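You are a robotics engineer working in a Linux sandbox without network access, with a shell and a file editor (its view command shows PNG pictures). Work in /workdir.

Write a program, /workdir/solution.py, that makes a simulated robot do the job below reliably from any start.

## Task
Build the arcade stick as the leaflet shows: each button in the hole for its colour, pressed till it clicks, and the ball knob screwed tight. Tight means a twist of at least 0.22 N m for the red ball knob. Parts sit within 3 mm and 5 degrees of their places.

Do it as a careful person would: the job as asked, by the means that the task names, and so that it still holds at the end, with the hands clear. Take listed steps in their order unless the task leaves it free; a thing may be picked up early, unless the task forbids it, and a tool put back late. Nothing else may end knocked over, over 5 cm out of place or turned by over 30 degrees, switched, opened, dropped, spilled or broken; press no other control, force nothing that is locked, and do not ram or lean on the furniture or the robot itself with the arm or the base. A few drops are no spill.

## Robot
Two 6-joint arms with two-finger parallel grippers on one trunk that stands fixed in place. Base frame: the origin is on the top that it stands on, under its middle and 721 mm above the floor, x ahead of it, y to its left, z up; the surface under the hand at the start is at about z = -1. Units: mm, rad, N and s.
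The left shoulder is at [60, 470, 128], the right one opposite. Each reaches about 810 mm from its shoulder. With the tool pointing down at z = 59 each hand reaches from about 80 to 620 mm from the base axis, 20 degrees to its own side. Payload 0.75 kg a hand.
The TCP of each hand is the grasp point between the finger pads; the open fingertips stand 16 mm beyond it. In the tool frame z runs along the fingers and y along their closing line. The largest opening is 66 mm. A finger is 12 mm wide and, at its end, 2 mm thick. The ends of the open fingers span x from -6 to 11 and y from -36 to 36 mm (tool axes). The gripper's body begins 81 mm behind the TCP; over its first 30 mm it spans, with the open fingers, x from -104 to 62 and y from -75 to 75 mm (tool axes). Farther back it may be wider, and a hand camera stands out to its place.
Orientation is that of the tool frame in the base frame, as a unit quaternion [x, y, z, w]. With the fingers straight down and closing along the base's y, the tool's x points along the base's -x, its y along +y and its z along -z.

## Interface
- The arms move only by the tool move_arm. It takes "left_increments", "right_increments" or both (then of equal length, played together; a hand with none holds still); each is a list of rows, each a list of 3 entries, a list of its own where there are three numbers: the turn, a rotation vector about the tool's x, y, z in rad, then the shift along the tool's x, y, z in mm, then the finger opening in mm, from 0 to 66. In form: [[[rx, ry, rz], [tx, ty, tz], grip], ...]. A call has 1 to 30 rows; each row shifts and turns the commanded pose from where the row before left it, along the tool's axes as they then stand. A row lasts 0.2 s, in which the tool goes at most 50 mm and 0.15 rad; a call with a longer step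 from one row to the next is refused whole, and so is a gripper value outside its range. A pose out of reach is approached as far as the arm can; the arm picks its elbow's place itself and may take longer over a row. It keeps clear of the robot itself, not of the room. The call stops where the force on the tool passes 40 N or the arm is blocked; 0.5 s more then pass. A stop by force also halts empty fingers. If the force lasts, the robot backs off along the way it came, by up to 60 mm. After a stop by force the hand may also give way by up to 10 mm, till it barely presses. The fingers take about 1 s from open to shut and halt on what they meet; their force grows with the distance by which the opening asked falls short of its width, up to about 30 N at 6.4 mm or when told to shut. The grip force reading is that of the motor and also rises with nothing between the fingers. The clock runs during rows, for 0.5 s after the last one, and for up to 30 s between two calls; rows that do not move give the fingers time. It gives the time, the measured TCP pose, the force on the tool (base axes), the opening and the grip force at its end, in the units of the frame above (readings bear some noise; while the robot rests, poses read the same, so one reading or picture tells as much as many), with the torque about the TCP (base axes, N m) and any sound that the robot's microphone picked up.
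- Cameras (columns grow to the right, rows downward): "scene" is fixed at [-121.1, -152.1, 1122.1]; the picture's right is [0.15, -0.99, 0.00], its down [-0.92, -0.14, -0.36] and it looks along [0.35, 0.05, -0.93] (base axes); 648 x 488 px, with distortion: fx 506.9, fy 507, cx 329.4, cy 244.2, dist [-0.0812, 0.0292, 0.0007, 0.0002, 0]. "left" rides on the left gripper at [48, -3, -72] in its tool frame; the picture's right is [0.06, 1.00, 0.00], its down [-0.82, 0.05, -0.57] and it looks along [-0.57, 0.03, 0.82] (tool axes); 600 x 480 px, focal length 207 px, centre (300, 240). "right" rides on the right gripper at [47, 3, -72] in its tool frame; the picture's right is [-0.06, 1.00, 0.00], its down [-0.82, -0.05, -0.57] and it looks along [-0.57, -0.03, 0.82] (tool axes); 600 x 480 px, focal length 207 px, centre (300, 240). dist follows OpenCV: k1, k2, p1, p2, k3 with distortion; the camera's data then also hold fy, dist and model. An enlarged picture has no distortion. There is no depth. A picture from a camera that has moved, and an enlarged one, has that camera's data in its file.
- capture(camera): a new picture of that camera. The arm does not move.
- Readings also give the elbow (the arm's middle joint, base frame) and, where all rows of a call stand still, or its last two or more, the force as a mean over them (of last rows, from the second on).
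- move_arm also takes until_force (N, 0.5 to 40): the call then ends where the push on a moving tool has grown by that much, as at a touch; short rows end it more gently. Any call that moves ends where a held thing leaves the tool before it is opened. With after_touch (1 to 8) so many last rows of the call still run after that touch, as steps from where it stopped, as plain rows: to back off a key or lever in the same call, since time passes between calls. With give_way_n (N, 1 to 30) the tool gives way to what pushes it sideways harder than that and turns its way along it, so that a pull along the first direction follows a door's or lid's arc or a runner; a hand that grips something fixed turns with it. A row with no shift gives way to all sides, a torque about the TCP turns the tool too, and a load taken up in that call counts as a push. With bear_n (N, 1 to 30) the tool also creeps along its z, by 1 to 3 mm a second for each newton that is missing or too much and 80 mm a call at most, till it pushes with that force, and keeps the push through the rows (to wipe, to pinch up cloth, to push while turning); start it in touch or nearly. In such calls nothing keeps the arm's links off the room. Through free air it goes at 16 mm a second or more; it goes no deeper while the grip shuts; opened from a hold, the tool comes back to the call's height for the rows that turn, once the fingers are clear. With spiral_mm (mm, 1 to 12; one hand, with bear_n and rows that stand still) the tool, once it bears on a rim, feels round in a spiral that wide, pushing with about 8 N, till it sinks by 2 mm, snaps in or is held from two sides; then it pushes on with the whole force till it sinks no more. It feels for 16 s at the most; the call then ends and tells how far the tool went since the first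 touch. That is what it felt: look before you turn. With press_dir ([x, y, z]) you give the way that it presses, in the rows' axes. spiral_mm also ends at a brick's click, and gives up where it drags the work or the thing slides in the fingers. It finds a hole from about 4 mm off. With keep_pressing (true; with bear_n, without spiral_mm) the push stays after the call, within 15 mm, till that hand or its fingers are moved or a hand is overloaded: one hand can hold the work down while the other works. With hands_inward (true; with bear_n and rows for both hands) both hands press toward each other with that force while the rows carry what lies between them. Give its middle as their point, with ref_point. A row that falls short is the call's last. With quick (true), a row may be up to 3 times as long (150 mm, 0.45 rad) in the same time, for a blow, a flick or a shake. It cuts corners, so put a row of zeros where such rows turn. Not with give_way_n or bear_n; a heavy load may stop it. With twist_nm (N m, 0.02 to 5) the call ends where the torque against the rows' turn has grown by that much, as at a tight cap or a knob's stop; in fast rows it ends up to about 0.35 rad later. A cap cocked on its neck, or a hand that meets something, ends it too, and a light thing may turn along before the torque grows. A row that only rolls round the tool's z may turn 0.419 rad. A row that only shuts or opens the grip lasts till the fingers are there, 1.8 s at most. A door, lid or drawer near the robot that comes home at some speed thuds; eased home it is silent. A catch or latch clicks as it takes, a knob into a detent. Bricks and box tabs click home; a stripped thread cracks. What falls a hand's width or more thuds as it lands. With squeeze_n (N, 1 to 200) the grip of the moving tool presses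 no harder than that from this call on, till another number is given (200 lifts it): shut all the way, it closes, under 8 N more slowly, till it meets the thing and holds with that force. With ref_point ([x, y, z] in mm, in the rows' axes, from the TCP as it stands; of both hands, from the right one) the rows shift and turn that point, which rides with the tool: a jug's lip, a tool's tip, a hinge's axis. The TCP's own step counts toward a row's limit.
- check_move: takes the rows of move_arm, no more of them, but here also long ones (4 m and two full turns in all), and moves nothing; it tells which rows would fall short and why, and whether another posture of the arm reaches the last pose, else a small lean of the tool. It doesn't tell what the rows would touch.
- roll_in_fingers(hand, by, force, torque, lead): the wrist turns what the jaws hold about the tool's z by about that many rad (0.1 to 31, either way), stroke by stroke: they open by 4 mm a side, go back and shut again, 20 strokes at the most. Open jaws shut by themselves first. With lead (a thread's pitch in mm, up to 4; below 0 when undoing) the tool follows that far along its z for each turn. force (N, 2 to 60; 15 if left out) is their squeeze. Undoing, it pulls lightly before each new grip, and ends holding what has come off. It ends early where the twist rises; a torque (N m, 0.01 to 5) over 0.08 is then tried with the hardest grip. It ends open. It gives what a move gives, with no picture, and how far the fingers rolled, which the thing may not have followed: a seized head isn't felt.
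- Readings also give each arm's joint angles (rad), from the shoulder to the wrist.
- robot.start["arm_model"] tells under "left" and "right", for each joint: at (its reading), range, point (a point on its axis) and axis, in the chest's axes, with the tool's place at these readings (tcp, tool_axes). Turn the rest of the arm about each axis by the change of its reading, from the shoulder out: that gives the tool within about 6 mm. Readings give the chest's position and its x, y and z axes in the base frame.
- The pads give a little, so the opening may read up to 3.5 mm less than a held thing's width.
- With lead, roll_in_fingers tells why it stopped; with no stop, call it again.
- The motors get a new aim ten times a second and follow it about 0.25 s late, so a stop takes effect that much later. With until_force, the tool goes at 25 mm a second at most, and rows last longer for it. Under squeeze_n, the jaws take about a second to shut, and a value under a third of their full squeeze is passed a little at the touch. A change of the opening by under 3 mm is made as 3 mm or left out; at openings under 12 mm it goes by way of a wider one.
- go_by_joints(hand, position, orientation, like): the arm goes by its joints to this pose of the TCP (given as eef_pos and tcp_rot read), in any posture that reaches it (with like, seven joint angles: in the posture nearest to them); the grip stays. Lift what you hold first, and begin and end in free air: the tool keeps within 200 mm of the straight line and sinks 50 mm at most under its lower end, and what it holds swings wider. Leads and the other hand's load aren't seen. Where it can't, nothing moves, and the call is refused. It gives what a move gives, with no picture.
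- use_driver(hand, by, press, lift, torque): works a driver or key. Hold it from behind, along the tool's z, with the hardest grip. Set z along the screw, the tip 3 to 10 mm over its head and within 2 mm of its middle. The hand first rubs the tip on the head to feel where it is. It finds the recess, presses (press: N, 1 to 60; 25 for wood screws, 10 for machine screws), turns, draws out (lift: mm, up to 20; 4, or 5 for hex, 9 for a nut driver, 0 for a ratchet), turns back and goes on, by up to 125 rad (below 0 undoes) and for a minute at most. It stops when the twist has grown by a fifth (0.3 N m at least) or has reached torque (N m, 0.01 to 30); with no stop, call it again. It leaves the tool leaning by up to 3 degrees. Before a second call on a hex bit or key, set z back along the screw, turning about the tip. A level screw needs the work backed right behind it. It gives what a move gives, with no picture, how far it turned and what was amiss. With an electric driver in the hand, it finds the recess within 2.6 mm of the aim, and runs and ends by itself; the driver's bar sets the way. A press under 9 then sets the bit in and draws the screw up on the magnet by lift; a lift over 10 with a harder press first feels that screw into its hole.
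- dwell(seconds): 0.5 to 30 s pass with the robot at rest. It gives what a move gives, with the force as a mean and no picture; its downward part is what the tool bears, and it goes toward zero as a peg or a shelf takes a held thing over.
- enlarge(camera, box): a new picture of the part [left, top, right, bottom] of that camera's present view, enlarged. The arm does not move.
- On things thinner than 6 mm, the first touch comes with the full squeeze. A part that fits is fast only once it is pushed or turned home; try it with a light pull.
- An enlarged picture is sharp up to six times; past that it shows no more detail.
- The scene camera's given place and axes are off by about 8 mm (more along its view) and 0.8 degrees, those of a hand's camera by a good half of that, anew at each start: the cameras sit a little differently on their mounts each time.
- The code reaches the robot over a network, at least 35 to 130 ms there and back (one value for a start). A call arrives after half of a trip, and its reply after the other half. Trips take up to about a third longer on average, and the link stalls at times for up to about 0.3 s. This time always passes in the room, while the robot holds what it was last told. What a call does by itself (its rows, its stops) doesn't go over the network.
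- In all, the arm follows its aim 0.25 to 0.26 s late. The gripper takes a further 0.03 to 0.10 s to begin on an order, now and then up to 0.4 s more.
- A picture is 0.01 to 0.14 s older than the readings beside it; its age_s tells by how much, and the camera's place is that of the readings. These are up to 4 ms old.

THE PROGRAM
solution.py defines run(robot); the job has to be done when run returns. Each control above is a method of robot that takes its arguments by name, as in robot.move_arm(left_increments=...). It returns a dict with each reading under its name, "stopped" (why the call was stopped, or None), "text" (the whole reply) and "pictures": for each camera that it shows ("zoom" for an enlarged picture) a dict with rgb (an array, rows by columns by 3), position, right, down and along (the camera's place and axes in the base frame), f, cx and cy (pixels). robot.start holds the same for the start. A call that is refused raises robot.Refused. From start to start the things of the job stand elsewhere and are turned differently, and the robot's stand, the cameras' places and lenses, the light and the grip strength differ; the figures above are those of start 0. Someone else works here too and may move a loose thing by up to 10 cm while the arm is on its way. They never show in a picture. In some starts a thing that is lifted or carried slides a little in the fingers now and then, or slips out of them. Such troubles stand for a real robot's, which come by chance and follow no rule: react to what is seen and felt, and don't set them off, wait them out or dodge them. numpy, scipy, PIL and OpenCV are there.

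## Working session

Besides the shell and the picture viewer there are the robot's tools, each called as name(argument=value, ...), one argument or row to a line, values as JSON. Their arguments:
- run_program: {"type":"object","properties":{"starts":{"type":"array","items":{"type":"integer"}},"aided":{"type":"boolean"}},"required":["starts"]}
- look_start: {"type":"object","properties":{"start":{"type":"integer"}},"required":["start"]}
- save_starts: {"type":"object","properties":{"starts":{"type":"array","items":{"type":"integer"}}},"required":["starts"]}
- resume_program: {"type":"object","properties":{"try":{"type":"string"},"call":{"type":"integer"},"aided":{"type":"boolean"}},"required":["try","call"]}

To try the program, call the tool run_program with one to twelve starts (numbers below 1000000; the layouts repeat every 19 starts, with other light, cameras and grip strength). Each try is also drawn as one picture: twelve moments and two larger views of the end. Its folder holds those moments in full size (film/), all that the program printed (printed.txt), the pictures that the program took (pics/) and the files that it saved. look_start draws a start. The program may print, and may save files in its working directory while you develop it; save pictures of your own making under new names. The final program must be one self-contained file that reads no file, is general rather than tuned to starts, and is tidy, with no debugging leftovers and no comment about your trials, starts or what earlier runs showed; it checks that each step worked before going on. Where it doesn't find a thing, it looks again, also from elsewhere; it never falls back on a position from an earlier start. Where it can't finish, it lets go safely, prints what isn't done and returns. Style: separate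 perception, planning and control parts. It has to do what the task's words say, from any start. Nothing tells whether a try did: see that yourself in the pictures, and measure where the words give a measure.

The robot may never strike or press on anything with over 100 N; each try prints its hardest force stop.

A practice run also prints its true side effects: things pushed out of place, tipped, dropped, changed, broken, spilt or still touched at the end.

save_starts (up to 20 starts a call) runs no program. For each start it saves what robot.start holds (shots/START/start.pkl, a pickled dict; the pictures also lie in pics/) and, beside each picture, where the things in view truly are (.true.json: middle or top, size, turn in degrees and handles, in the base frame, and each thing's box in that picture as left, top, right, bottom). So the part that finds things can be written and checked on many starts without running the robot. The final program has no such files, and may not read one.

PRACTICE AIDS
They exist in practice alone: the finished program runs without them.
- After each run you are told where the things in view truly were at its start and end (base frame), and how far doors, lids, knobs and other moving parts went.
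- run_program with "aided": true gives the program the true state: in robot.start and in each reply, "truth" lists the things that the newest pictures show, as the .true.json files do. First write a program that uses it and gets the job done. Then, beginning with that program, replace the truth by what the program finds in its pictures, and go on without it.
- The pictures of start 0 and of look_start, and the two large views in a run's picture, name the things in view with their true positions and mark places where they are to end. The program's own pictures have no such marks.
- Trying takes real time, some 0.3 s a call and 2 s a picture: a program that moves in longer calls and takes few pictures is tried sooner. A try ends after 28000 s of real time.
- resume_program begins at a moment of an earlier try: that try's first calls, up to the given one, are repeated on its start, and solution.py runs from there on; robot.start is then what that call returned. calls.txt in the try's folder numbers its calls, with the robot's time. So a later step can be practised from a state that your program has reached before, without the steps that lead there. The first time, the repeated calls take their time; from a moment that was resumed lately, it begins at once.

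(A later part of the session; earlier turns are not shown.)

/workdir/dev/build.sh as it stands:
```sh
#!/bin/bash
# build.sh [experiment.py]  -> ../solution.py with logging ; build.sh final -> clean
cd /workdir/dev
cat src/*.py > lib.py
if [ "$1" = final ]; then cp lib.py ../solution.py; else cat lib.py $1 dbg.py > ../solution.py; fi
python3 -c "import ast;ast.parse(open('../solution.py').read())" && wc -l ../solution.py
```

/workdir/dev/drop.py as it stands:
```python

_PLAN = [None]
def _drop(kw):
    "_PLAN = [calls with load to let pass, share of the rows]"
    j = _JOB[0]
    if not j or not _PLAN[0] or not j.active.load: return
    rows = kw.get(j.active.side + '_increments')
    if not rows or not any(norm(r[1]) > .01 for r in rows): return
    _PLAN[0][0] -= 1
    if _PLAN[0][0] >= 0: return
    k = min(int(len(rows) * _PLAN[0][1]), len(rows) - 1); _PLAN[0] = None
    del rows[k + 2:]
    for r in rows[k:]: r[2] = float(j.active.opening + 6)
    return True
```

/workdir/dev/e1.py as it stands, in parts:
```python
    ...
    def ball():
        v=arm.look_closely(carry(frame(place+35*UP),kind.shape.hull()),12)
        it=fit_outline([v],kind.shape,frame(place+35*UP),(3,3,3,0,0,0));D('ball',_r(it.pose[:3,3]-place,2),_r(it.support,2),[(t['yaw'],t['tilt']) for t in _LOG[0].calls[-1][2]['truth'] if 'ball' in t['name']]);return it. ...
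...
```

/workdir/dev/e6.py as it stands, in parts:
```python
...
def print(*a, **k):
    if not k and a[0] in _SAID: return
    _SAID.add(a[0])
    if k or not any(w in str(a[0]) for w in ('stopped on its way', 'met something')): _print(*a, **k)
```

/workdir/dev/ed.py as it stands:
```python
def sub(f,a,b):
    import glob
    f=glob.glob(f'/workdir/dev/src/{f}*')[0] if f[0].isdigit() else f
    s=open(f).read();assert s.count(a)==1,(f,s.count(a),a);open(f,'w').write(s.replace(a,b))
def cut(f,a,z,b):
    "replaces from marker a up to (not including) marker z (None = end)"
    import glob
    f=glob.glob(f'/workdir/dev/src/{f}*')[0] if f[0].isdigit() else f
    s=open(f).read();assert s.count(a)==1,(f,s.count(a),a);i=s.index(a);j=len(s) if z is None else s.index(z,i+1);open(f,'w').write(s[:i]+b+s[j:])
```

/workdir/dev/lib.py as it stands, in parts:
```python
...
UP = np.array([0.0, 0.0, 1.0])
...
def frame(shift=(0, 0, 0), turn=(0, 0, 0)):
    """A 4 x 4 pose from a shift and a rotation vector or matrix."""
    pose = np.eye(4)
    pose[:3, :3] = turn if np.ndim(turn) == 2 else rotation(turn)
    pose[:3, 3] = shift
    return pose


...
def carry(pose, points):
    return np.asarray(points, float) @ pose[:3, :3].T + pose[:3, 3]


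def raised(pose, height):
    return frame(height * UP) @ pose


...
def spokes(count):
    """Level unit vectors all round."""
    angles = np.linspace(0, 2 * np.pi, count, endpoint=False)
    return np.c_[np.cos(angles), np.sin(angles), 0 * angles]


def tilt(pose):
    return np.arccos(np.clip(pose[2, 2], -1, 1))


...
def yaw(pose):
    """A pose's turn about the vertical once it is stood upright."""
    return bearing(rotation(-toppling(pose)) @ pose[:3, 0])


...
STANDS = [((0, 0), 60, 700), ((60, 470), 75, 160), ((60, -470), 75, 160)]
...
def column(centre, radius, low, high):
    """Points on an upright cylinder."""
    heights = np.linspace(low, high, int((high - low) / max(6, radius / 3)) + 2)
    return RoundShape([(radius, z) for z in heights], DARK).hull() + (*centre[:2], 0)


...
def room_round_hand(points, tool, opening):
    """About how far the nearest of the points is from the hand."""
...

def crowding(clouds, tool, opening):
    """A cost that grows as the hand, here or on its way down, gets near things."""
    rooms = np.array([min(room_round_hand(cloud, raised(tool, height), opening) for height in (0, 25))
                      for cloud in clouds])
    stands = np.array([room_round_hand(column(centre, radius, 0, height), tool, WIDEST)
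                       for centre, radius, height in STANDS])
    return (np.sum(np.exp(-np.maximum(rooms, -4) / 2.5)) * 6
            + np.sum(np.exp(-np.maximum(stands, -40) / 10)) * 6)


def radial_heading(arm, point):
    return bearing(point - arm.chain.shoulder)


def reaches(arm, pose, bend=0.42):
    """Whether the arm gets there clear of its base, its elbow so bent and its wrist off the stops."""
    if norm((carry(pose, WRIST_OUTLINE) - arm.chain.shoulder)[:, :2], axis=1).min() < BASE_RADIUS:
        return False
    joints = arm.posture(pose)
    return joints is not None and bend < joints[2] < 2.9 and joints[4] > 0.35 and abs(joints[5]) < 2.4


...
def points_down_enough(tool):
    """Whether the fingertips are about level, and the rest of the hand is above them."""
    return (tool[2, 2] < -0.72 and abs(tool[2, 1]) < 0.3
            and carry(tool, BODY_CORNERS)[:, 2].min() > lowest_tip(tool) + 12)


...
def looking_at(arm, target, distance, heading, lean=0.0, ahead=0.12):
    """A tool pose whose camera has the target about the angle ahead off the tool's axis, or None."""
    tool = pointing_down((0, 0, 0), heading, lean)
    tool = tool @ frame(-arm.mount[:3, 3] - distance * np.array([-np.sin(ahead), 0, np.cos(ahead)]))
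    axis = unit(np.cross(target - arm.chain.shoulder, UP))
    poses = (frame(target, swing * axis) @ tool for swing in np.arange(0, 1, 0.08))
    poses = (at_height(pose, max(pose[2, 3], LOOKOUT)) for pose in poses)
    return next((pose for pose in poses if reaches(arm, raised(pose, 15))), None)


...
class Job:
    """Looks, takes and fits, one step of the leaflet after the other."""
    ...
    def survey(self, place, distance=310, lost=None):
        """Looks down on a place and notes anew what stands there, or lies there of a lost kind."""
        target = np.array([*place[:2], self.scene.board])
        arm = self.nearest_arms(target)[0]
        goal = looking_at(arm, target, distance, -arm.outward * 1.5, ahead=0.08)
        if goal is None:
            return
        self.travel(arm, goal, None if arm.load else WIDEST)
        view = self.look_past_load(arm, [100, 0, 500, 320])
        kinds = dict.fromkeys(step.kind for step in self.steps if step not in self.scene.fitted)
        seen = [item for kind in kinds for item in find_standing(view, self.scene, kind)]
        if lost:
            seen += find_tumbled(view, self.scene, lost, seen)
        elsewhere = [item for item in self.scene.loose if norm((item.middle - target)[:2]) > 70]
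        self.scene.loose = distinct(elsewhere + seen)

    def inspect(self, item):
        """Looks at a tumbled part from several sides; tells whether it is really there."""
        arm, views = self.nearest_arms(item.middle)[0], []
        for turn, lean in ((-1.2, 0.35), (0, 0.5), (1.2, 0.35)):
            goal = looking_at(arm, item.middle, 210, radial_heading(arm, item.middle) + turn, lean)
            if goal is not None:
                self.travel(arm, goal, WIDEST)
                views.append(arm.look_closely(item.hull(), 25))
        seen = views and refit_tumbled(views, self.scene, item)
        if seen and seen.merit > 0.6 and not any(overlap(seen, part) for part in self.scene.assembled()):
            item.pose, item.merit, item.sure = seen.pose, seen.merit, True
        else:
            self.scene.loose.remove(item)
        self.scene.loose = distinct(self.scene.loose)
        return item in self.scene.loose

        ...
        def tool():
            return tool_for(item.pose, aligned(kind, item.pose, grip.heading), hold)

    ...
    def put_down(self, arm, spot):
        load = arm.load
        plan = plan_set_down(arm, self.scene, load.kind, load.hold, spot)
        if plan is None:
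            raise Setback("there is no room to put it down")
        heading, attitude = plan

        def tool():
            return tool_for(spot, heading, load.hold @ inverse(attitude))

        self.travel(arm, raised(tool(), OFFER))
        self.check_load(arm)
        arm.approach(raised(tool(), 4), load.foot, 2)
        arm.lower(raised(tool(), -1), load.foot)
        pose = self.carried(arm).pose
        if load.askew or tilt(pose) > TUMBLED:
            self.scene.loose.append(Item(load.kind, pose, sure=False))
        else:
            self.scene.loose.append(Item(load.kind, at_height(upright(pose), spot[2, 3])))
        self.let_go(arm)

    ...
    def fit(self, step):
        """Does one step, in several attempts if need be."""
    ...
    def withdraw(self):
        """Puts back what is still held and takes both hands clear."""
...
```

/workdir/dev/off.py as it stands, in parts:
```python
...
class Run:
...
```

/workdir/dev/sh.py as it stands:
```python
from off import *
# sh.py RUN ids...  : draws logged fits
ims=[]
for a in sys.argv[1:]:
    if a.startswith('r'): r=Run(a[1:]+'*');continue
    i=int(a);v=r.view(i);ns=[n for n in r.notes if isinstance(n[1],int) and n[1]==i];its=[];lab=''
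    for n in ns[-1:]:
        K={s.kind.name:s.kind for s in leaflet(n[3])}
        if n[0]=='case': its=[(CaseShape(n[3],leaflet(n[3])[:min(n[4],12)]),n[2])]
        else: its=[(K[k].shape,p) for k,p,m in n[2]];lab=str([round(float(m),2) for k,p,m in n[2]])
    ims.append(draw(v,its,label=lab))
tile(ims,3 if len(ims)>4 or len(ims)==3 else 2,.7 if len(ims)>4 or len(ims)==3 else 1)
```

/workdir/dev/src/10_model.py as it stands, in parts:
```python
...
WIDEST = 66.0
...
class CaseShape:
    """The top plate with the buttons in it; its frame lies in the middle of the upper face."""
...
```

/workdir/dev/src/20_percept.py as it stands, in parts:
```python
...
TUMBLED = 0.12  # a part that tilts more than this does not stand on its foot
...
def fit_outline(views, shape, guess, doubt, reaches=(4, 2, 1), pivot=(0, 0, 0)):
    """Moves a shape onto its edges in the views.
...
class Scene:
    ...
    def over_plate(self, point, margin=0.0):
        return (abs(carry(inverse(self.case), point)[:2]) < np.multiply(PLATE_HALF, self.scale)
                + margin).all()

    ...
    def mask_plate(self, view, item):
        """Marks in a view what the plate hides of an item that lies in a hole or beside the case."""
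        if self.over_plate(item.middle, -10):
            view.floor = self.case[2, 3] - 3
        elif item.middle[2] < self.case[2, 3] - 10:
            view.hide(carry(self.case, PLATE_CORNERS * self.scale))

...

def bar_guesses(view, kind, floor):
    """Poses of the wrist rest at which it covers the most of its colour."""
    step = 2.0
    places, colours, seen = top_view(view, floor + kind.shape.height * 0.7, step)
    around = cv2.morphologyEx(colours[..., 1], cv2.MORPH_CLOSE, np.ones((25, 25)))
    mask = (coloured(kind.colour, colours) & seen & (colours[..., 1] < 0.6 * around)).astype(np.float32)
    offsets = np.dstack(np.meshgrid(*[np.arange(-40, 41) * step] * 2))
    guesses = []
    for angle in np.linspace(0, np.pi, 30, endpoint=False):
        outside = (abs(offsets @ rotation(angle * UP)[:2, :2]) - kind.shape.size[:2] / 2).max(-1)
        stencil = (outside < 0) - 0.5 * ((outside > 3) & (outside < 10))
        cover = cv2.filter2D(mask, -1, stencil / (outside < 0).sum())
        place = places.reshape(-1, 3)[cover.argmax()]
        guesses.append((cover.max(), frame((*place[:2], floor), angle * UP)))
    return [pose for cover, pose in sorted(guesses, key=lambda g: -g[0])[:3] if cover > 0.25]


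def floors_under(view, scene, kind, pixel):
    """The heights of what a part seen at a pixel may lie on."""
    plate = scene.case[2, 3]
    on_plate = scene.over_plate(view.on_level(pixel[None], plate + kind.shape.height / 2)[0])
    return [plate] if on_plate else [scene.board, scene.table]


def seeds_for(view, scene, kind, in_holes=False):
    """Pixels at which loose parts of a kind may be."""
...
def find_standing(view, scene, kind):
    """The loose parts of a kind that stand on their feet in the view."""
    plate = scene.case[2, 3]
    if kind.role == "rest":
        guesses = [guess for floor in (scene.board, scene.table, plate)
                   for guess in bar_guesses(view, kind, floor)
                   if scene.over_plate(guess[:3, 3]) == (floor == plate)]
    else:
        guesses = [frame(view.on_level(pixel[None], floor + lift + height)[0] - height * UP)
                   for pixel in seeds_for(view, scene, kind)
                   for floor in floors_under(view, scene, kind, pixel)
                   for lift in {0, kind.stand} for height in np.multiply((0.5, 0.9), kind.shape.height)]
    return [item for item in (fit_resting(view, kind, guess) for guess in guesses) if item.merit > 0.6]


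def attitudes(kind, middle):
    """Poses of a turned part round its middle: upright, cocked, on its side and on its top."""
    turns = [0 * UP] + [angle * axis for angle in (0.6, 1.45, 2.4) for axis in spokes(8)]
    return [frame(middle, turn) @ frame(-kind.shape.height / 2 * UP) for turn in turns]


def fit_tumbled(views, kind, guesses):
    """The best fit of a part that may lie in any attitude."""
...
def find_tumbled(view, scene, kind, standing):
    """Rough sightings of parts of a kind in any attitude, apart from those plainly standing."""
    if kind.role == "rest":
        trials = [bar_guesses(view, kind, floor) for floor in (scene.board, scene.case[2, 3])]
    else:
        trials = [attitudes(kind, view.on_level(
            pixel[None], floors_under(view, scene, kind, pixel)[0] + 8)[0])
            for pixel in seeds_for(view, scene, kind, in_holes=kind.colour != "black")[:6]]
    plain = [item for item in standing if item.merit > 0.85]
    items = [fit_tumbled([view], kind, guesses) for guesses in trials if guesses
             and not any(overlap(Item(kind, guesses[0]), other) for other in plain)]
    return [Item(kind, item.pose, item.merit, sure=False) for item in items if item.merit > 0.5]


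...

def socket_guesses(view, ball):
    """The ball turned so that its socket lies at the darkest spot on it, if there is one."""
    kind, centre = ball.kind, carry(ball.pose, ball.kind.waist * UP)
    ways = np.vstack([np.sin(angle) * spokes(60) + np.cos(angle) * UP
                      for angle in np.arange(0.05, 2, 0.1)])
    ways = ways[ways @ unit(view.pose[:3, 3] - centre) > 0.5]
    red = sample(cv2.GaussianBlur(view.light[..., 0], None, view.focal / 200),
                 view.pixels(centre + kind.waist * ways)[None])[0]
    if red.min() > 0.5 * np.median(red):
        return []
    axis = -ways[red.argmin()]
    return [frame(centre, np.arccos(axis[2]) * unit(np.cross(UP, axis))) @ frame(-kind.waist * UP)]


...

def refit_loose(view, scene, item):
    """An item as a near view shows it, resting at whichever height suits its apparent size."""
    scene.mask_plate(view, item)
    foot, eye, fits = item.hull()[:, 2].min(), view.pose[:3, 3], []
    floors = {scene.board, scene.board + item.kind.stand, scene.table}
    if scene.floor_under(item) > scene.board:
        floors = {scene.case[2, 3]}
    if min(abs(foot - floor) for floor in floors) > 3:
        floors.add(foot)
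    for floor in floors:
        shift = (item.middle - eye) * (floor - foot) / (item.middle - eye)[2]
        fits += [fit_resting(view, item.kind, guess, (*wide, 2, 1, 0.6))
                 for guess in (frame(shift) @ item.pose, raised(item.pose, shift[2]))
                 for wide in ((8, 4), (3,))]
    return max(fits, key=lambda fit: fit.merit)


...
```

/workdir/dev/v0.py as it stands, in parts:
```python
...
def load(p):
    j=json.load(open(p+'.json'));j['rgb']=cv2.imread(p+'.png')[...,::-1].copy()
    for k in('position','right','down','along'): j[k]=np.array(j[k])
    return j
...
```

run_program(
  starts=[10,11,12,14,18,19],
  aided=true,
)

```text
start 10: the program ran to its end; ended at 2275 s after 2048 calls; force stops 0; side effects: none; picture: runs/031_start10/film.png
truly, at the start (base frame, mm): arcade stick case middle [338.0, 29.0, 42.0], turned -57.0 degrees; wrist rest middle [384.0, 337.0, 11.0], turned -81.0 degrees; dust washer middle [318.0, 275.0, 12.0], turned -81.0 degrees; shaft sleeve middle [309.0, 330.0, 19.0], turned -81.0 degrees; small white button middle [225.0, 286.0, 20.0], turned -81.0 degrees; small black button middle [210.0, 381.0, 20.0], turned -81.0 degrees; small black button middle [233.0, 239.0, 20.0], turned -81.0 degrees; small white button middle [217.0, 334.0, 20.0], turned -81.0 degrees; large red button middle [384.0, -336.0, 20.0], turned -81.0 degrees; large yellow button middle [295.0, -221.0, 20.0], turned -81.0 degrees; large blue button middle [442.0, -262.0, 20.0], turned -81.0 degrees; large green button middle [315.0, -347.0, 20.0], turned -81.0 degrees; large blue button middle [363.0, -210.0, 20.0], turned -81.0 degrees; large green button middle [432.0, -198.0, 20.0], turned -81.0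 degrees; large red button middle [305.0, -284.0, 20.0], turned -81.0 degrees; large yellow button middle [374.0, -273.0, 20.0], turned -81.0 degrees
truly, at the end (base frame, mm): arcade stick case middle [338.0, 29.0, 42.0], turned -57.0 degrees; wrist rest middle [299.0, -49.0, 51.0], turned -57.0 degrees; dust washer middle [289.0, 107.0, 45.0], turned -64.0 degrees; shaft sleeve middle [289.0, 106.0, 62.0], turned -76.0 degrees; small white button middle [394.0, 79.0, 40.0], turned -42.0 degrees; small black button middle [437.0, 12.0, 40.0], turned -119.0 degrees; small black button middle [416.0, 46.0, 40.0], turned -40.0 degrees; small white button middle [459.0, -22.0, 40.0], turned -60.0 degrees; large red button middle [359.0, -36.0, 40.0], turned -166.0 degrees; large yellow button middle [373.0, 23.0, 40.0], turned -170.0 degrees; large blue button middle [304.0, 28.0, 40.0], turned -134.0 degrees; large green button middle [336.0, -1.0, 40.0], turned -136.0 degrees; large blue button middle [396.0, -12.0, 40.0], turned -177.0 degrees; large green button middle [413.0, -51.0, 40.0], turned -37.0 degrees; large red button middle [340.0, 52.0, 40.0], turned -105.0 degrees; large yellow button middle [376.0, -74.0, 40.0], turned -81.0 degrees
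small white button: the fingers did not close on it
wrist rest: it is not where it was seen
ball knob: it does not go in
ball knob: it is not where it was seen
FAILED gave up on the ball knob
The arcade stick is built.
calls 2049 sim 2274.7 real 2963 cpu 106

start 11: the program ran to its end; ended at 1114 s after 875 calls; force stops 0; side effects: none; picture: runs/031_start11/film.png
truly, at the start (base frame, mm): arcade stick case middle [224.0, 53.0, 41.0], turned -89.0 degrees; wrist rest middle [395.0, 308.0, 11.0], turned -110.0 degrees; dust washer middle [309.0, 287.0, 12.0], turned -110.0 degrees; shaft sleeve middle [327.0, 338.0, 18.0], turned -110.0 degrees; small white button middle [235.0, 341.0, 19.0], turned -110.0 degrees; small black button middle [267.0, 429.0, 19.0], turned -110.0 degrees; small black button middle [219.0, 297.0, 19.0], turned -110.0 degrees; small white button middle [251.0, 385.0, 19.0], turned -110.0 degrees; large red button middle [133.0, -290.0, 19.0], turned -103.0 degrees; large yellow button middle [91.0, -156.0, 19.0], turned -103.0 degrees; large blue button middle [215.0, -248.0, 19.0], turned -103.0 degrees; large green button middle [64.0, -274.0, 19.0], turned -103.0 degrees; large blue button middle [160.0, -173.0, 19.0], turned -103.0 degrees; large green button middle [229.0, -189.0, 19.0], turned -103.0 degrees; large red button middle [77.0, -215.0, 19.0], turned -103.0 degrees; large yellow button middle [146.0, -231.0, 19.0], turned -103.0 degrees
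truly, at the end (base frame, mm): arcade stick case middle [224.0, 53.0, 41.0], turned -89.0 degrees; wrist rest middle [150.0, 7.0, 50.0], turned -88.0 degrees; dust washer middle [222.0, 144.0, 44.0], turned -67.0 degrees; shaft sleeve middle [222.0, 144.0, 61.0], turned -122.0 degrees; small white button middle [296.0, 67.0, 39.0], turned -103.0 degrees; small black button middle [298.0, -11.0, 39.0], turned -99.0 degrees; small black button middle [297.0, 28.0, 39.0], turned -95.0 degrees; small white button middle [299.0, -51.0, 39.0], turned -131.0 degrees; large red button middle [208.0, -12.0, 39.0], turned -51.0 degrees; large yellow button middle [250.0, 30.0, 39.0], turned -123.0 degrees; large blue button middle [194.0, 70.0, 39.0], turned -175.0 degrees; large green button middle [207.0, 29.0, 39.0], turned -57.0 degrees; large blue button middle [251.0, -11.0, 39.0], turned -98.0 degrees; large green button middle [246.0, -52.0, 39.0], turned -87.0 degrees; large red button middle [237.0, 71.0, 39.0], turned -171.0 degrees; large yellow button middle [203.0, -53.0, 39.0], turned -60.0 degrees
large yellow button: it is not where it was seen
large blue button: it is not in its place
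ball knob: the fingers did not close on it
FAILED gave up on the ball knob
The arcade stick is built.
calls 876 sim 1114.0 real 1173 cpu 63

start 12: the program ran to its end; ended at 1773 s after 1463 calls; force stops 0; side effects: none; picture: runs/031_start12/film.png
truly, at the start (base frame, mm): arcade stick case middle [280.0, -25.0, 40.0], turned -80.0 degrees; wrist rest middle [397.0, 300.0, 10.0], turned -89.0 degrees; dust washer middle [325.0, 251.0, 11.0], turned -89.0 degrees; shaft sleeve middle [325.0, 304.0, 17.0], turned -89.0 degrees; small white button middle [238.0, 275.0, 19.0], turned -89.0 degrees; small black button middle [236.0, 367.0, 19.0], turned -89.0 degrees; small black button middle [239.0, 228.0, 19.0], turned -89.0 degrees; small white button middle [237.0, 321.0, 19.0], turned -89.0 degrees; large red button middle [312.0, -360.0, 19.0], turned -90.0 degrees; large yellow button middle [242.0, -246.0, 19.0], turned -90.0 degrees; large blue button middle [382.0, -303.0, 19.0], turned -90.0 degrees; large green button middle [242.0, -360.0, 19.0], turned -90.0 degrees; large blue button middle [312.0, -246.0, 19.0], turned -90.0 degrees; large green button middle [382.0, -246.0, 19.0], turned -90.0 degrees; large red button middle [242.0, -303.0, 19.0], turned -90.0 degrees; large yellow button middle [312.0, -303.0, 19.0], turned -90.0 degrees
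truly, at the end (base frame, mm): arcade stick case middle [280.0, -25.0, 40.0], turned -80.0 degrees; wrist rest middle [254.0, 7.0, 59.0], turned -63.0 degrees; dust washer middle [265.0, 62.0, 43.0], turned -170.0 degrees; shaft sleeve middle [265.0, 63.0, 60.0], turned -91.0 degrees; small white button middle [348.0, -2.0, 38.0], turned -69.0 degrees; small black button middle [361.0, -78.0, 38.0], turned -70.0 degrees; small black button middle [355.0, -40.0, 38.0], turned -52.0 degrees; small white button middle [368.0, -116.0, 38.0], turned -97.0 degrees; large red button middle [273.0, -91.0, 38.0], turned -12.0 degrees; large yellow button middle [274.0, -132.0, 38.0], turned -40.0 degrees; large blue button middle [248.0, -13.0, 38.0], turned -130.0 degrees; large green button middle [267.0, -51.0, 38.0], turned -6.0 degrees; large blue button middle [315.0, -84.0, 38.0], turned -66.0 degrees; large green button middle [316.0, -125.0, 38.0], turned -102.0 degrees; large red button middle [290.0, -6.0, 38.0], turned -142.0 degrees; large yellow button middle [308.0, -44.0, 38.0], turned -66.0 degrees
wrist rest: it is not in its place
wrist rest: it is out of reach
wrist rest: it was not found
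FAILED gave up on the wrist rest
dust washer: it is not in its place
shaft sleeve: it is not down on its seat
The arcade stick is built.
calls 1464 sim 1772.8 real 2195 cpu 117

start 14: the program ran to its end; ended at 3296 s after 2390 calls; force stops 0; side effects: none; picture: runs/031_start14/film.png
truly, at the start (base frame, mm): arcade stick case middle [348.0, -17.0, 43.0], turned -80.0 degrees; wrist rest middle [375.0, 304.0, 11.0], turned -77.0 degrees; dust washer middle [309.0, 235.0, 12.0], turned -77.0 degrees; shaft sleeve middle [296.0, 292.0, 18.0], turned -77.0 degrees; small white button middle [211.0, 241.0, 20.0], turned -77.0 degrees; small black button middle [188.0, 340.0, 20.0], turned -77.0 degrees; small black button middle [222.0, 192.0, 20.0], turned -77.0 degrees; small white button middle [200.0, 290.0, 20.0], turned -77.0 degrees; large red button middle [388.0, -394.0, 20.0], turned -83.0 degrees; large yellow button middle [295.0, -283.0, 20.0], turned -83.0 degrees; large blue button middle [460.0, -325.0, 20.0], turned -83.0 degrees; large green button middle [309.0, -403.0, 20.0], turned -83.0 degrees; large blue button middle [374.0, -274.0, 20.0], turned -83.0 degrees; large green button middle [453.0, -265.0, 20.0], turned -83.0 degrees; large red button middle [302.0, -343.0, 20.0], turned -83.0 degrees; large yellow button middle [381.0, -334.0, 20.0], turned -83.0 degrees
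truly, at the end (base frame, mm): arcade stick case middle [348.0, -17.0, 43.0], turned -80.0 degrees; wrist rest middle [277.0, -78.0, 53.0], turned -80.0 degrees; dust washer middle [331.0, 78.0, 47.0], turned -22.0 degrees; shaft sleeve middle [330.0, 78.0, 65.0], turned -41.0 degrees; small white button middle [422.0, 9.0, 41.0], turned -63.0 degrees; small black button middle [231.0, 139.0, 8.0], turned -1.0 degrees; small black button middle [430.0, -33.0, 41.0], turned -71.0 degrees; small white button middle [445.0, -116.0, 41.0], turned -84.0 degrees; large yellow button middle [379.0, -37.0, 41.0], turned -47.0 degrees; large blue button middle [313.0, -4.0, 41.0], turned -140.0 degrees; large green button middle [334.0, -46.0, 41.0], turned 119.0 degrees; large blue button middle [387.0, -81.0, 41.0], turned -54.0 degrees; large green button middle [389.0, -126.0, 41.0], turned -82.0 degrees; large red button middle [359.0, 4.0, 41.0], turned -121.0 degrees; red ball knob middle [249.0, 88.0, 61.0], turned 113.0 degrees; lever parts board middle [273.0, 288.0, 8.0], turned -75.0 degrees
small black button: it is not where it was seen
small black button: it was not found
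FAILED gave up on the small black button
large green button: it is not in its place
shaft sleeve: it is not where it was seen
ball knob: it does not go in
ball knob: it is not on the shaft
ball knob: it is not in its place
ball knob: it is not where it was seen
The arcade stick is built.
calls 2391 sim 3295.8 real 3994 cpu 479

start 18: the program ran to its end; ended at 1681 s after 1179 calls; force stops 0; side effects: none; picture: runs/031_start18/film.png
truly, at the start (base frame, mm): arcade stick case middle [213.0, -23.0, 40.0], turned -95.0 degrees; wrist rest middle [254.0, 273.0, 11.0], turned -77.0 degrees; dust washer middle [196.0, 210.0, 12.0], turned -77.0 degrees; shaft sleeve middle [184.0, 261.0, 17.0], turned -77.0 degrees; small white button middle [107.0, 214.0, 19.0], turned -77.0 degrees; small black button middle [86.0, 303.0, 19.0], turned -77.0 degrees; small black button middle [117.0, 170.0, 19.0], turned -77.0 degrees; small white button middle [96.0, 259.0, 19.0], turned -77.0 degrees; large red button middle [305.0, -392.0, 19.0], turned -77.0 degrees; large yellow button middle [207.0, -295.0, 19.0], turned -77.0 degrees; large blue button middle [363.0, -318.0, 19.0], turned -77.0 degrees; large green button middle [234.0, -409.0, 19.0], turned -77.0 degrees; large blue button middle [278.0, -278.0, 19.0], turned -77.0 degrees; large green button middle [349.0, -261.0, 19.0], turned -77.0 degrees; large red button middle [220.0, -352.0, 19.0], turned -77.0 degrees; large yellow button middle [291.0, -335.0, 19.0], turned -77.0 degrees
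truly, at the end (base frame, mm): arcade stick case middle [213.0, -23.0, 40.0], turned -95.0 degrees; wrist rest middle [151.0, 18.0, 55.0], turned -83.0 degrees; dust washer middle [210.0, 145.0, -3.0], turned -74.0 degrees; shaft sleeve middle [250.0, 93.0, 48.0], turned -76.0 degrees; small white button middle [284.0, -17.0, 38.0], turned -50.0 degrees; small black button middle [278.0, -93.0, 38.0], turned 18.0 degrees; small black button middle [281.0, -55.0, 38.0], turned -60.0 degrees; small white button middle [275.0, -131.0, 38.0], turned 12.0 degrees; large red button middle [191.0, -84.0, 38.0], turned -104.0 degrees; large yellow button middle [236.0, -48.0, 38.0], turned -61.0 degrees; large blue button middle [186.0, -4.0, 38.0], turned -131.0 degrees; large green button middle [194.0, -44.0, 38.0], turned -145.0 degrees; large blue button middle [232.0, -88.0, 38.0], turned -60.0 degrees; large green button middle [223.0, -127.0, 38.0], turned -66.0 degrees; large red button middle [227.0, -7.0, 38.0], turned -49.0 degrees; large yellow button middle [182.0, -124.0, 38.0], turned -105.0 degrees
small white button: it is not where it was seen
wrist rest: it is not in its place
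wrist rest: it was not found
FAILED gave up on the wrist rest
shaft sleeve: it is not in its place
ball knob: it is not in its place
The arcade stick is built.
calls 1180 sim 1680.9 real 1991 cpu 227

start 19: the program ran to its end; ended at 2260 s after 2062 calls; force stops 0; side effects: none; picture: runs/031_start19/film.png
truly, at the start (base frame, mm): arcade stick case middle [302.0, 5.0, 43.0], turned -71.0 degrees; wrist rest middle [321.0, 312.0, 14.0], turned -79.0 degrees; dust washer middle [260.0, 252.0, 15.0], turned -79.0 degrees; shaft sleeve middle [250.0, 304.0, 21.0], turned -79.0 degrees; small white button middle [172.0, 260.0, 22.0], turned -79.0 degrees; small black button middle [154.0, 350.0, 22.0], turned -79.0 degrees; small black button middle [180.0, 216.0, 22.0], turned -79.0 degrees; small white button middle [163.0, 305.0, 22.0], turned -79.0 degrees; large red button middle [344.0, -356.0, 22.0], turned -79.0 degrees; large yellow button middle [250.0, -251.0, 22.0], turned -79.0 degrees; large blue button middle [404.0, -283.0, 22.0], turned -79.0 degrees; large green button middle [273.0, -370.0, 22.0], turned -79.0 degrees; large blue button middle [321.0, -237.0, 22.0], turned -79.0 degrees; large green button middle [392.0, -223.0, 22.0], turned -79.0 degrees; large red button middle [261.0, -310.0, 22.0], turned -79.0 degrees; large yellow button middle [333.0, -296.0, 22.0], turned -79.0 degrees
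truly, at the end (base frame, mm): arcade stick case middle [302.0, 5.0, 43.0], turned -71.0 degrees; wrist rest middle [247.0, -58.0, 52.0], turned -71.0 degrees; dust washer middle [274.0, 87.0, 46.0], turned -53.0 degrees; shaft sleeve middle [274.0, 87.0, 63.0], turned 48.0 degrees; small white button middle [365.0, 38.0, 41.0], turned -50.0 degrees; small black button middle [389.0, -33.0, 41.0], turned -47.0 degrees; small black button middle [377.0, 2.0, 41.0], turned -88.0 degrees; small white button middle [402.0, -69.0, 41.0], turned -78.0 degrees; large red button middle [306.0, -60.0, 41.0], turned -1.0 degrees; large yellow button middle [333.0, -9.0, 41.0], turned -50.0 degrees; large blue button middle [270.0, 12.0, 41.0], turned -99.0 degrees; large green button middle [293.0, -22.0, 41.0], turned 7.0 degrees; large blue button middle [346.0, -46.0, 41.0], turned -43.0 degrees; large green button middle [353.0, -86.0, 41.0], turned -42.0 degrees; large red button middle [309.0, 25.0, 41.0], turned -113.0 degrees; large yellow button middle [314.0, -99.0, 41.0], turned -86.0 degrees
dust washer: it is not in its place
ball knob: it does not go in
ball knob: it is not where it was seen
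ball knob: it was not found
FAILED gave up on the ball knob
The arcade stick is built.
calls 2063 sim 2260.2 real 2862 cpu 115
```

```bash
cd /workdir/dev && n=$(grep "STEP 12" ../runs/031_start18/out.txt | awk '{print $NF}'); W=150 ./lg 031_start18 $n 9999 'STEP|STOPPED|inspected|SETBACK|fitted|take' | awk '!s[$2 $3 $4 $5 $6]++' | head -40
```

```text
543 === STEP 12 wrist rest ck 543
543 take left [248.4,273.9,1.7] heading -76.1 lean 0.0
556 STOPPED TEST DROP
557 SETBACK the left arm was stopped on its way
564 fitted 564 0.02 [0.2,0.7,0.5,-3.7,-4.4,26.8]
569 fitted 569 0.03 [-0.2,0.4,-0.9,-5.1,-2.2,31.2]
571 SETBACK it is not in its place
583 inspected [579,581,583] [('wrist rest',128,2,2,0.67,'tilt0.31?'),('wrist rest',128,2,2,0,'tilt0.31')] ('TRUE','wrist rest',[21,15,46],1.57)
602 SETBACK it was not found
777 SETBACK gave up on the wrist rest
780 === STEP 13 dust washer ck 780
780 take left [189.9,207.6,3.2] heading -83.7 lean 0.0
805 inspected [801,803,805] [('dust washer',148,66,46,0.53,'tilt1.48?'),('dust washer',141,65,49,0.15,'tilt1.09')] ('TRUE','wrist rest',[12,-47,5],1.5
808 SETBACK the right arm was stopped on its way
851 === STEP 14 shaft sleeve ck 851
851 take left [176.5,258.9,3] heading -81.1 lean 0.0
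871 fitted 871 0.03 [0.3,0.3,2.5,-0,0,0]
876 fitted 876 0.02 [0.5,-0,2.6,0,0,0]
890 inspected [886,888,890] [('shaft sleeve',205,-149,43,0.51,'tilt0.83?'),('shaft sleeve',199,-131,47,0.17,'tilt1.24')] ('TRUE','large yellow button'
903 inspected [899,901,903] [('shaft sleeve',261,97,45,0.85,'tilt1.25?'),('shaft sleeve',262,98,48,0.81,'tilt1.55')] ('TRUE','shaft sleeve',[5,-0,0],1
903 take left [261.8,97.7,47.6] heading 28.5 lean -1.2
912 SETBACK the left hand met something on its way down
923 inspected [919,921,923] [('shaft sleeve',261,98,48,0.96,'tilt1.55?'),('shaft sleeve',262,97,47,0.77,'tilt1.56')] ('TRUE','shaft sleeve',[5,0,1],1.
923 take left [261.6,97.5,47.2] heading 28.4 lean -1.2
943 inspected [939,941,943] [('shaft sleeve',233,91,47,0.89,'tilt1.56?'),('shaft sleeve',262,98,47,0.61,'tilt1.57')] ('TRUE','shaft sleeve',[5,-0,1],1
943 take left [261.7,97.6,47.2] heading 28.4 lean -1.2
963 inspected [959,961,963] [('shaft sleeve',261,98,47,0.88,'tilt1.57?'),('shaft sleeve',234,91,48,0.83,'tilt1.57')] ('TRUE','shaft sleeve',[5,-0,0],1
963 take left [233.5,90.7,47.9] heading -165.4 lean -0.9
1015 === STEP 15 ball knob ck 1015
1015 take left [164,311.2,1.7] heading -66.8 lean 0.0
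1034 fitted 1034 0.0 [0.1,-0.1,-0.2,0,0,0]
1039 fitted 1039 0.0 [0,-0,0,0,0,-0]
1050 take left [208.2,94.6,39.8] heading -58.5 lean 0.0
1075 fitted 1075 0.99 [0.3,0.2,4.3,-0,0,0]
1088 fitted 1088 1.0 [0.2,0.1,3.8,-0,0,0]
1099 fitted 1099 1.0 [0.3,0.2,3.1,-0,0,-0]
1109 fitted 1109 1.0 [0.1,0,2.7,0,0,-0]
1119 fitted 1119 1.0 [0.1,-0.1,2.2,0,0,-0]
1133 fitted 1133 1.0 [-0.2,-0.3,1.4,0,-0,0]
1147 fitted 1147 1.0 [-0.1,-0.1,0.8,0,-0,-0]
```

```bash
cd /workdir/dev && W=200 ./lg 031_start18 805 816 | cut -c1-200; python3 - <<'EOF'
from off import *
r=Run('031_start18');print(r.calls[808][2]['text'][:400]);print(r.calls[808][2]['right_joint angles'])
EOF
W=150 ./lg 031_start18 903 912;  python3 sh.py r031_start18 579 581 583 899 901 903
```

```text
805 inspected [801,803,805] [('dust washer',148,66,46,0.53,'tilt1.48?'),('dust washer',141,65,49,0.15,'tilt1.09')] ('TRUE','wrist rest',[12,-47,5],1.57)
806 move l [251,379,209] err [1.1,-0.9,-0.6] F [3,-2,-0]  
808 SETBACK the right arm was stopped on its way
810 open 66.0 66.0 0.0  
811 open 73.0 66.0 0.0  
813 SETBACK the right arm was stopped on its way
815 open 66.0 66.0 0.0  
816 open 73.0 66.0 0.1  
time_s: 1169.4
left_eef_pos: [257.8, 377.0, 209.1]
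left_tcp_rot: [0.286, 0.958, 0.003, 0.018]
left_force: [3.0, -2.3, -0.4]
left_torque: [-0.03, -0.19, -0.01]
left_opening: 66.0
left_grasp_force: 0.0
left_joint angles: [0.45, -0.487, 0.0, 2.1, -0.012, 1.496, -0.131]
left_elbow: [-19.0, 508.0, 421.0]
right_eef_pos: [19.5, -80.1, 158.2]
right_tcp_rot: [-0.234, 0.963, 0.009, 0.131]
right_force: [-0.2
[1.806, 0.112, 0.0, 1.689, -0.271, 1.33, 1.393]
903 inspected [899,901,903] [('shaft sleeve',261,97,45,0.85,'tilt1.25?'),('shaft sleeve',262,98,48,0.81,'tilt1.55')] ('TRUE','shaft sleeve',[5,-0,0],1
903 take left [261.8,97.7,47.6] heading 28.5 lean -1.2
905 move l [239,97,92] err [1.2,1.8,-0.4] F [0,-1,2]  
906 loose 906 1.0 d [-0.4,0.5,0.2] over board 45.8
907 down 6.2 err [0.6,0.5,25.8] F [0,-1,2] tip [26.7,29.2,30.4] 
908 down 6.4 err [0.5,-0.2,19.3] F [1,-2,4] tip [26.7,28.5,24] 
909 down 6.4 err [0.2,0.5,13.6] F [0,-1,2] tip [26.3,29.2,18.3] 
910 down 6.8 err [-0.2,0.6,6.2] F [0,-1,4] tip [26,29.2,10.8] 
911 down 6.2 err [0.4,-0.9,2.2] F [-1,0,7] tip [26.6,27.7,6.9] 
912 down 2.2 err [0.7,-1.1,2.2] F [-2,1,12] tip [26.9,27.5,6.9] 
912 SETBACK the left hand met something on its way down
```

View /workdir/dev/t.png

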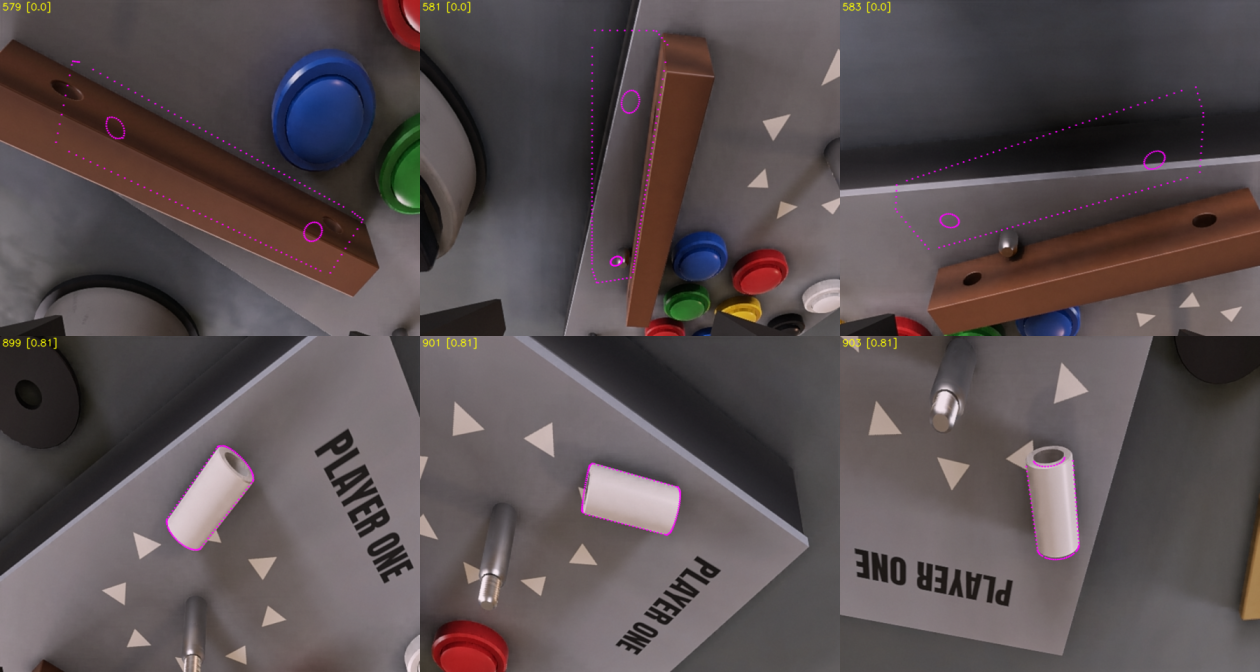

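```bash
cd /workdir/dev && for s in 10 19 14 11; do n=$(grep "STEP 15" ../runs/031_start$s/out.txt | awk '{print $NF}'); echo "-- $s"; W=150 ./lg 031_start$s $n 9999 'STOPPED|inspected|SETBACK|take|loose|set down' | head -9; done; python3 - <<'EOF'
from off import *
for s in(10,19,14):
    r=Run(f'031_start{s}');out=[]
    for i,c in enumerate(r.calls):
        for t in c[2].get('truth',[]):
            if 'ball' in t['name'] and (not out or abs(out[-1][1]-t.get('tilt',0))>4): out.append((i,round(t.get('tilt',0))))
    print(s,out[:14])
EOF
```

```text
-- 10
735 take left [298.8,384,1.6] heading -69.8 lean 0.0
738 loose 738 1.0 d [0.6,0.2,2.7] over board 0.8
747 STOPPED TEST DROP
748 SETBACK the left arm was stopped on its way
753 take left [370.2,344.1,2.8] heading -72.1 lean 0.0
756 loose 756 0.92 d [-0.2,-0.9,3] over board 2.2
776 set down [216.1,85.9,43.5] (-77.9,0.0)
786 take left [216.9,86.1,43.5] heading -107.8 lean 0.0
789 loose 789 1.0 d [-0.6,0.6,0.6] over board 40.6
-- 19
850 take left [243.7,356.4,5] heading -61.7 lean 0.0
853 loose 853 1.0 d [1.5,3,1.6] over board -0.4
860 STOPPED TEST DROP
861 SETBACK the left arm was stopped on its way
866 take left [185.5,361,6.4] heading -51.0 lean 0.0
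869 loose 869 1.0 d [1.8,-0.2,1.5] over board 0.9
902 set down [334.8,131,44.9] (-21,0.0)
912 take left [334.7,129.3,44.9] heading -111.1 lean 0.0
915 loose 915 1.0 d [-0.9,-1.2,1.3] over board 39.3
-- 14
1196 take left [278.9,351.6,1.1] heading -68.4 lean 0.0
1199 loose 1199 1.0 d [0.1,-1.4,-0.3] over board -1.4
1208 STOPPED TEST DROP
1209 SETBACK the left arm was stopped on its way
1214 take left [299.5,315.1,-0.1] heading -72.9 lean 0.0
1217 loose 1217 1.0 d [-1.2,-1.5,2.2] over board -0.1
1241 set down [400.6,110.9,44.4] (-26.5,0.0)
1250 take left [400.4,110.4,44.4] heading -66.6 lean 0.0
1253 loose 1253 1.0 d [1.2,0.3,0.6] over board 42.8
-- 11
727 take left [348.4,388.6,1.1] heading -65.8 lean 0.0
730 loose 730 1.0 d [-1.6,-0.4,1] over board -0.7
739 STOPPED TEST DROP
740 SETBACK the left arm was stopped on its way
745 take left [345.2,347.8,0.1] heading -63.2 lean 0.0
748 loose 748 1.0 d [-0.7,-1.1,1.7] over board -0.9
754 SETBACK the fingers did not close on it
759 take left [347.1,347.7,0.7] heading -63.1 lean 0.0
762 loose 762 1.0 d [0.4,-0.7,0.9] over board -1.1
10 []
19 []
14 []
```

```bash
cd /workdir/dev && cat > e.py <<'EOF'
from ed import *
cut('20','def socket_guesses(','def refit_loose(','''def ball_attitude(views, ball):
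    """The ball's pose, turned so that its flat and its socket agree best with the views.

    A ball that shows neither is taken to stand on its flat.
    """
    shape, waist = ball.kind.shape, ball.kind.waist * UP
    level = frame(carry(ball.pose, waist) - waist)
    levels = [fit_outline([view], shape, level, (3, 3, 3, 0, 0, 0)).pose for view in views]

    def turned(pose, turn):
        return pose @ frame(waist, turn) @ frame(-waist)

    def agreement(turn):
        fits = [fit_outline([view], shape, turned(pose, turn), (0.1, 0.1, 0.1, 0.1, 0.1, 0), (3, 1), waist)
                for view, pose in zip(views, levels)]
        return sum(2 * fit.matched - fit.shown for fit in fits) + 14 * (not turn.any())

    turns = [angle * axis for angle in np.linspace(0, np.pi, 11)[2:]
             for axis in spokes(1 + int(20 * np.sin(angle)))]
    return turned(level, max([0 * UP] + turns, key=agreement))


def refit_tumbled(views, scene, item):
    """An item as near views from several sides show it, in whatever attitude it lies."""
    kind = item.kind
    for view in views:
        scene.mask_plate(view, item)
    middle = np.maximum(item.middle, (-np.inf, -np.inf, scene.table + kind.shape.height / 2))
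    turned = [] if kind.role == "rest" else attitudes(kind, middle)
    seen = fit_tumbled(views, kind, [raised(item.pose, lift) for lift in (0, -10, -20, 10)] + turned)
    if kind.role == "ball":
        seen.pose = ball_attitude(views, seen)
    elif tilt(seen.pose) < TUMBLED:
        seen.pose = frame(seen.middle - kind.shape.height / 2 * UP, yaw(seen.pose) * UP)
    return seen


''')
sub('20','''    plate = scene.case[2, 3]
    if kind.role == "rest":
        guesses = [guess for floor in (scene.board, scene.table, plate)
                   for guess in bar_guesses(view, kind, floor)
                   if scene.over_plate(guess[:3, 3]) == (floor == plate)]
''','''    if kind.role == "rest":
        guesses = [guess for floor in (scene.board, scene.table, scene.case[2, 3])
                   for guess in bar_guesses(view, scene, kind, floor)]
''')
sub('20','def bar_guesses(view, kind, floor):','def bar_guesses(view, scene, kind, floor):')
sub('20','''key=lambda g: -g[0])[:3] if cover > 0.25]''','''key=lambda g: -g[0])[:3]
            if cover > 0.25 and scene.over_plate(pose[:3, 3]) == (floor > scene.board)]''')
sub('20','''        trials = [bar_guesses(view, kind, floor) for floor in (scene.board, scene.case[2, 3])]
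''','''        trials = [bar_guesses(view, scene, kind, floor)
                  for floor in (scene.board, scene.case[2, 3] + 5, scene.case[2, 3] + 13)]
''')
sub('50','''            seen += find_tumbled(view, self.scene, lost, seen)
''','''            seen += find_tumbled(view, self.scene, lost, seen)
        for item in seen:
            item.sure &= not (item.kind is lost and lost.role == "ball")
''')
sub('50','''        for turn, lean in ((-1.2, 0.35), (0, 0.5), (1.2, 0.35)):
            goal = looking_at(arm, item.middle, 210, radial_heading(arm, item.middle) + turn, lean)
''','''        for turn in (-2.2, -0.75, 0.75, 2.2):
            heading = radial_heading(arm, item.middle) + turn
            goal = looking_at(arm, item.middle, 240, heading, 0.3, ahead=0.42)
''')
sub('50','if load.askew or tilt(pose) > TUMBLED:','if load.askew or tilt(pose) > TUMBLED or load.kind.role == "ball":')
sub('30','''    stands = np.array([room_round_hand(column(centre, radius, 0, height), tool, WIDEST)
                       for centre, radius, height in STANDS])
    return (np.sum(np.exp(-np.maximum(rooms, -4) / 2.5)) * 6
            + np.sum(np.exp(-np.maximum(stands, -40) / 10)) * 6)
''','''    return 6 * (np.sum(np.exp(-np.maximum(rooms, -4) / 2.5)) + np.exp(-max(room_to_robot(tool), -40) / 10))
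''')
sub('30','''def crowding(''','''def room_to_robot(tool):
    """About how far the hand is from the trunk and the arms' bases."""
    return min(room_round_hand(column(centre, radius, 0, height), tool, WIDEST)
               for centre, radius, height in STANDS)


def crowding(''')
sub('30','''if reaches(arm, raised(pose, 15))), None)''','''
                 if reaches(arm, raised(pose, 15)) and pose[0, 3] > 60 and room_to_robot(pose) > 10), None)''')
sub('30','for pose in poses \n','for pose in poses\n')
EOF
python3 e.py; ./build.sh; n=$(grep "STEP 12" ../runs/031_start12/out.txt | awk '{print $NF}'); W=150 ./lg 031_start12 $n 9999 'STOPPED|inspected|SETBACK|take' | head -8;  n=$(grep "STEP 14" ../runs/031_start12/out.txt | awk '{print $NF}'); W=110 ./lg 031_start12 $n 9999 'STOPPED|fitted|SETBACK|take|press' | head -12
```

```text
2186 ../solution.py
583 take left [394,301,2] heading -89.7 lean 0.2
596 STOPPED TEST DROP
597 SETBACK the left arm was stopped on its way
611 SETBACK it is not in its place
629 inspected [625,627,629] [('wrist rest',252,13,48,0.66,'tilt0.20?'),('wrist rest',249,13,51,0.64,'tilt0.36')] ('TRUE','wrist rest',[4,-1,0],0.38)
629 SETBACK it is out of reach
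640 inspected [636,638,640] [('wrist rest',248,13,51,0.62,'tilt0.43?'),('wrist rest',249,13,51,0.58,'tilt0.37')] ('TRUE','wrist rest',[4,-1,-0],0.38)
647 inspected [643,645,647] [('wrist rest',267,-10,5,0.51,'tilt0.10?'),('wrist rest',268,-10,5,0.0)] ('TRUE','large blue button',[-20,-3,25],0.0)
879 take left [321.5,305.3,1.2] heading -72.2 lean 0.0
895 STOPPED TEST DROP
896 SETBACK the left hand met something on its way down
902 fitted 902 0.58 [1.2,-0.1,11.2,-0,0,-0]
909 press 12 False F [0.9,0.8,16.1] tip [1.1,-0.7,47.9] 
913 fitted 913 0.49 [1.5,-0.2,8.3,-0,0,-0]
913 SETBACK it is not down on its seat
919 fitted 919 0.52 [1.6,-0.1,8.3,-0,0,-0]
925 SETBACK the left hand met something on its way down
931 fitted 931 0.59 [1,-0.3,11,0,0,-0]
937 press 12 False F [-0.4,-0.5,14.3] tip [1,-1.1,47.2] 
941 fitted 941 0.61 [1.2,-0.4,11.4,0,-0,-0]
```

```bash
cd /workdir/dev && python3 - <<'EOF'
from ed import *
sub('30','abs(tool[2, 1]) < 0.3','abs(tool[2, 1]) < 0.45')
from off import *
r=Run('031_start10');print({t['name'] for c in r.calls for t in c[2].get('truth',[])});print([t for t in r.calls[756][2]['truth']][:2])
EOF
cat drop.py > e7.py; cat >> e7.py <<'EOF'
_ci = CaseShape.__init__
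CaseShape.__init__ = lambda s, scale, buttons=(): _ci(s, scale)
def _work(job):
    rng = np.random.default_rng(int(job.arms['left'].offsets[1] * 1e6) % 100000)
    for n in STEPS:
        step = job.steps[n]
        _PLAN[0] = [[0, .9], [1, rng.uniform(.1, .8)], [1, 1], [3, .5]][rng.choice([0, 1, 1, 1, 2, 3])]
        try: job.fit(step)
        except Setback as e: print(f'FAILED {e}'); job.withdraw()
    job.done = job.steps
Job.work = _work
_print = print; _SAID = set()
def print(*a, **k):
    if not k and a[0] in _SAID: return
    _SAID.add(a[0])
    if k or not any(w in str(a[0]) for w in ('stopped on its way', 'met something')): _print(*a, **k)
NUDGES = NUDGES[:2]
STEPS = [13, 14, 15]
EOF
./build.sh e7.py
```

```text
{'small white button', 'wrist rest', 'large red button', 'large yellow button', 'large green button', 'shaft sleeve', 'small black button', 'arcade stick case', 'large blue button', 'dust washer'}
[{'name': 'arcade stick case', 'centre': [338.0, 29.0, 42.0], 'size': [289.0, 200.0, 93.0], 'yaw': -57.0, 'tilt': 0, 'foot_top_z': [-4.0, 88.0]}, {'name': 'wrist rest', 'centre': [299.0, -49.0, 51.0], 'size': [140.0, 30.0, 16.0], 'yaw': -57.0, 'tilt': 0, 'foot_top_z': [43.0, 59.0]}]
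2218 ../solution.py
```

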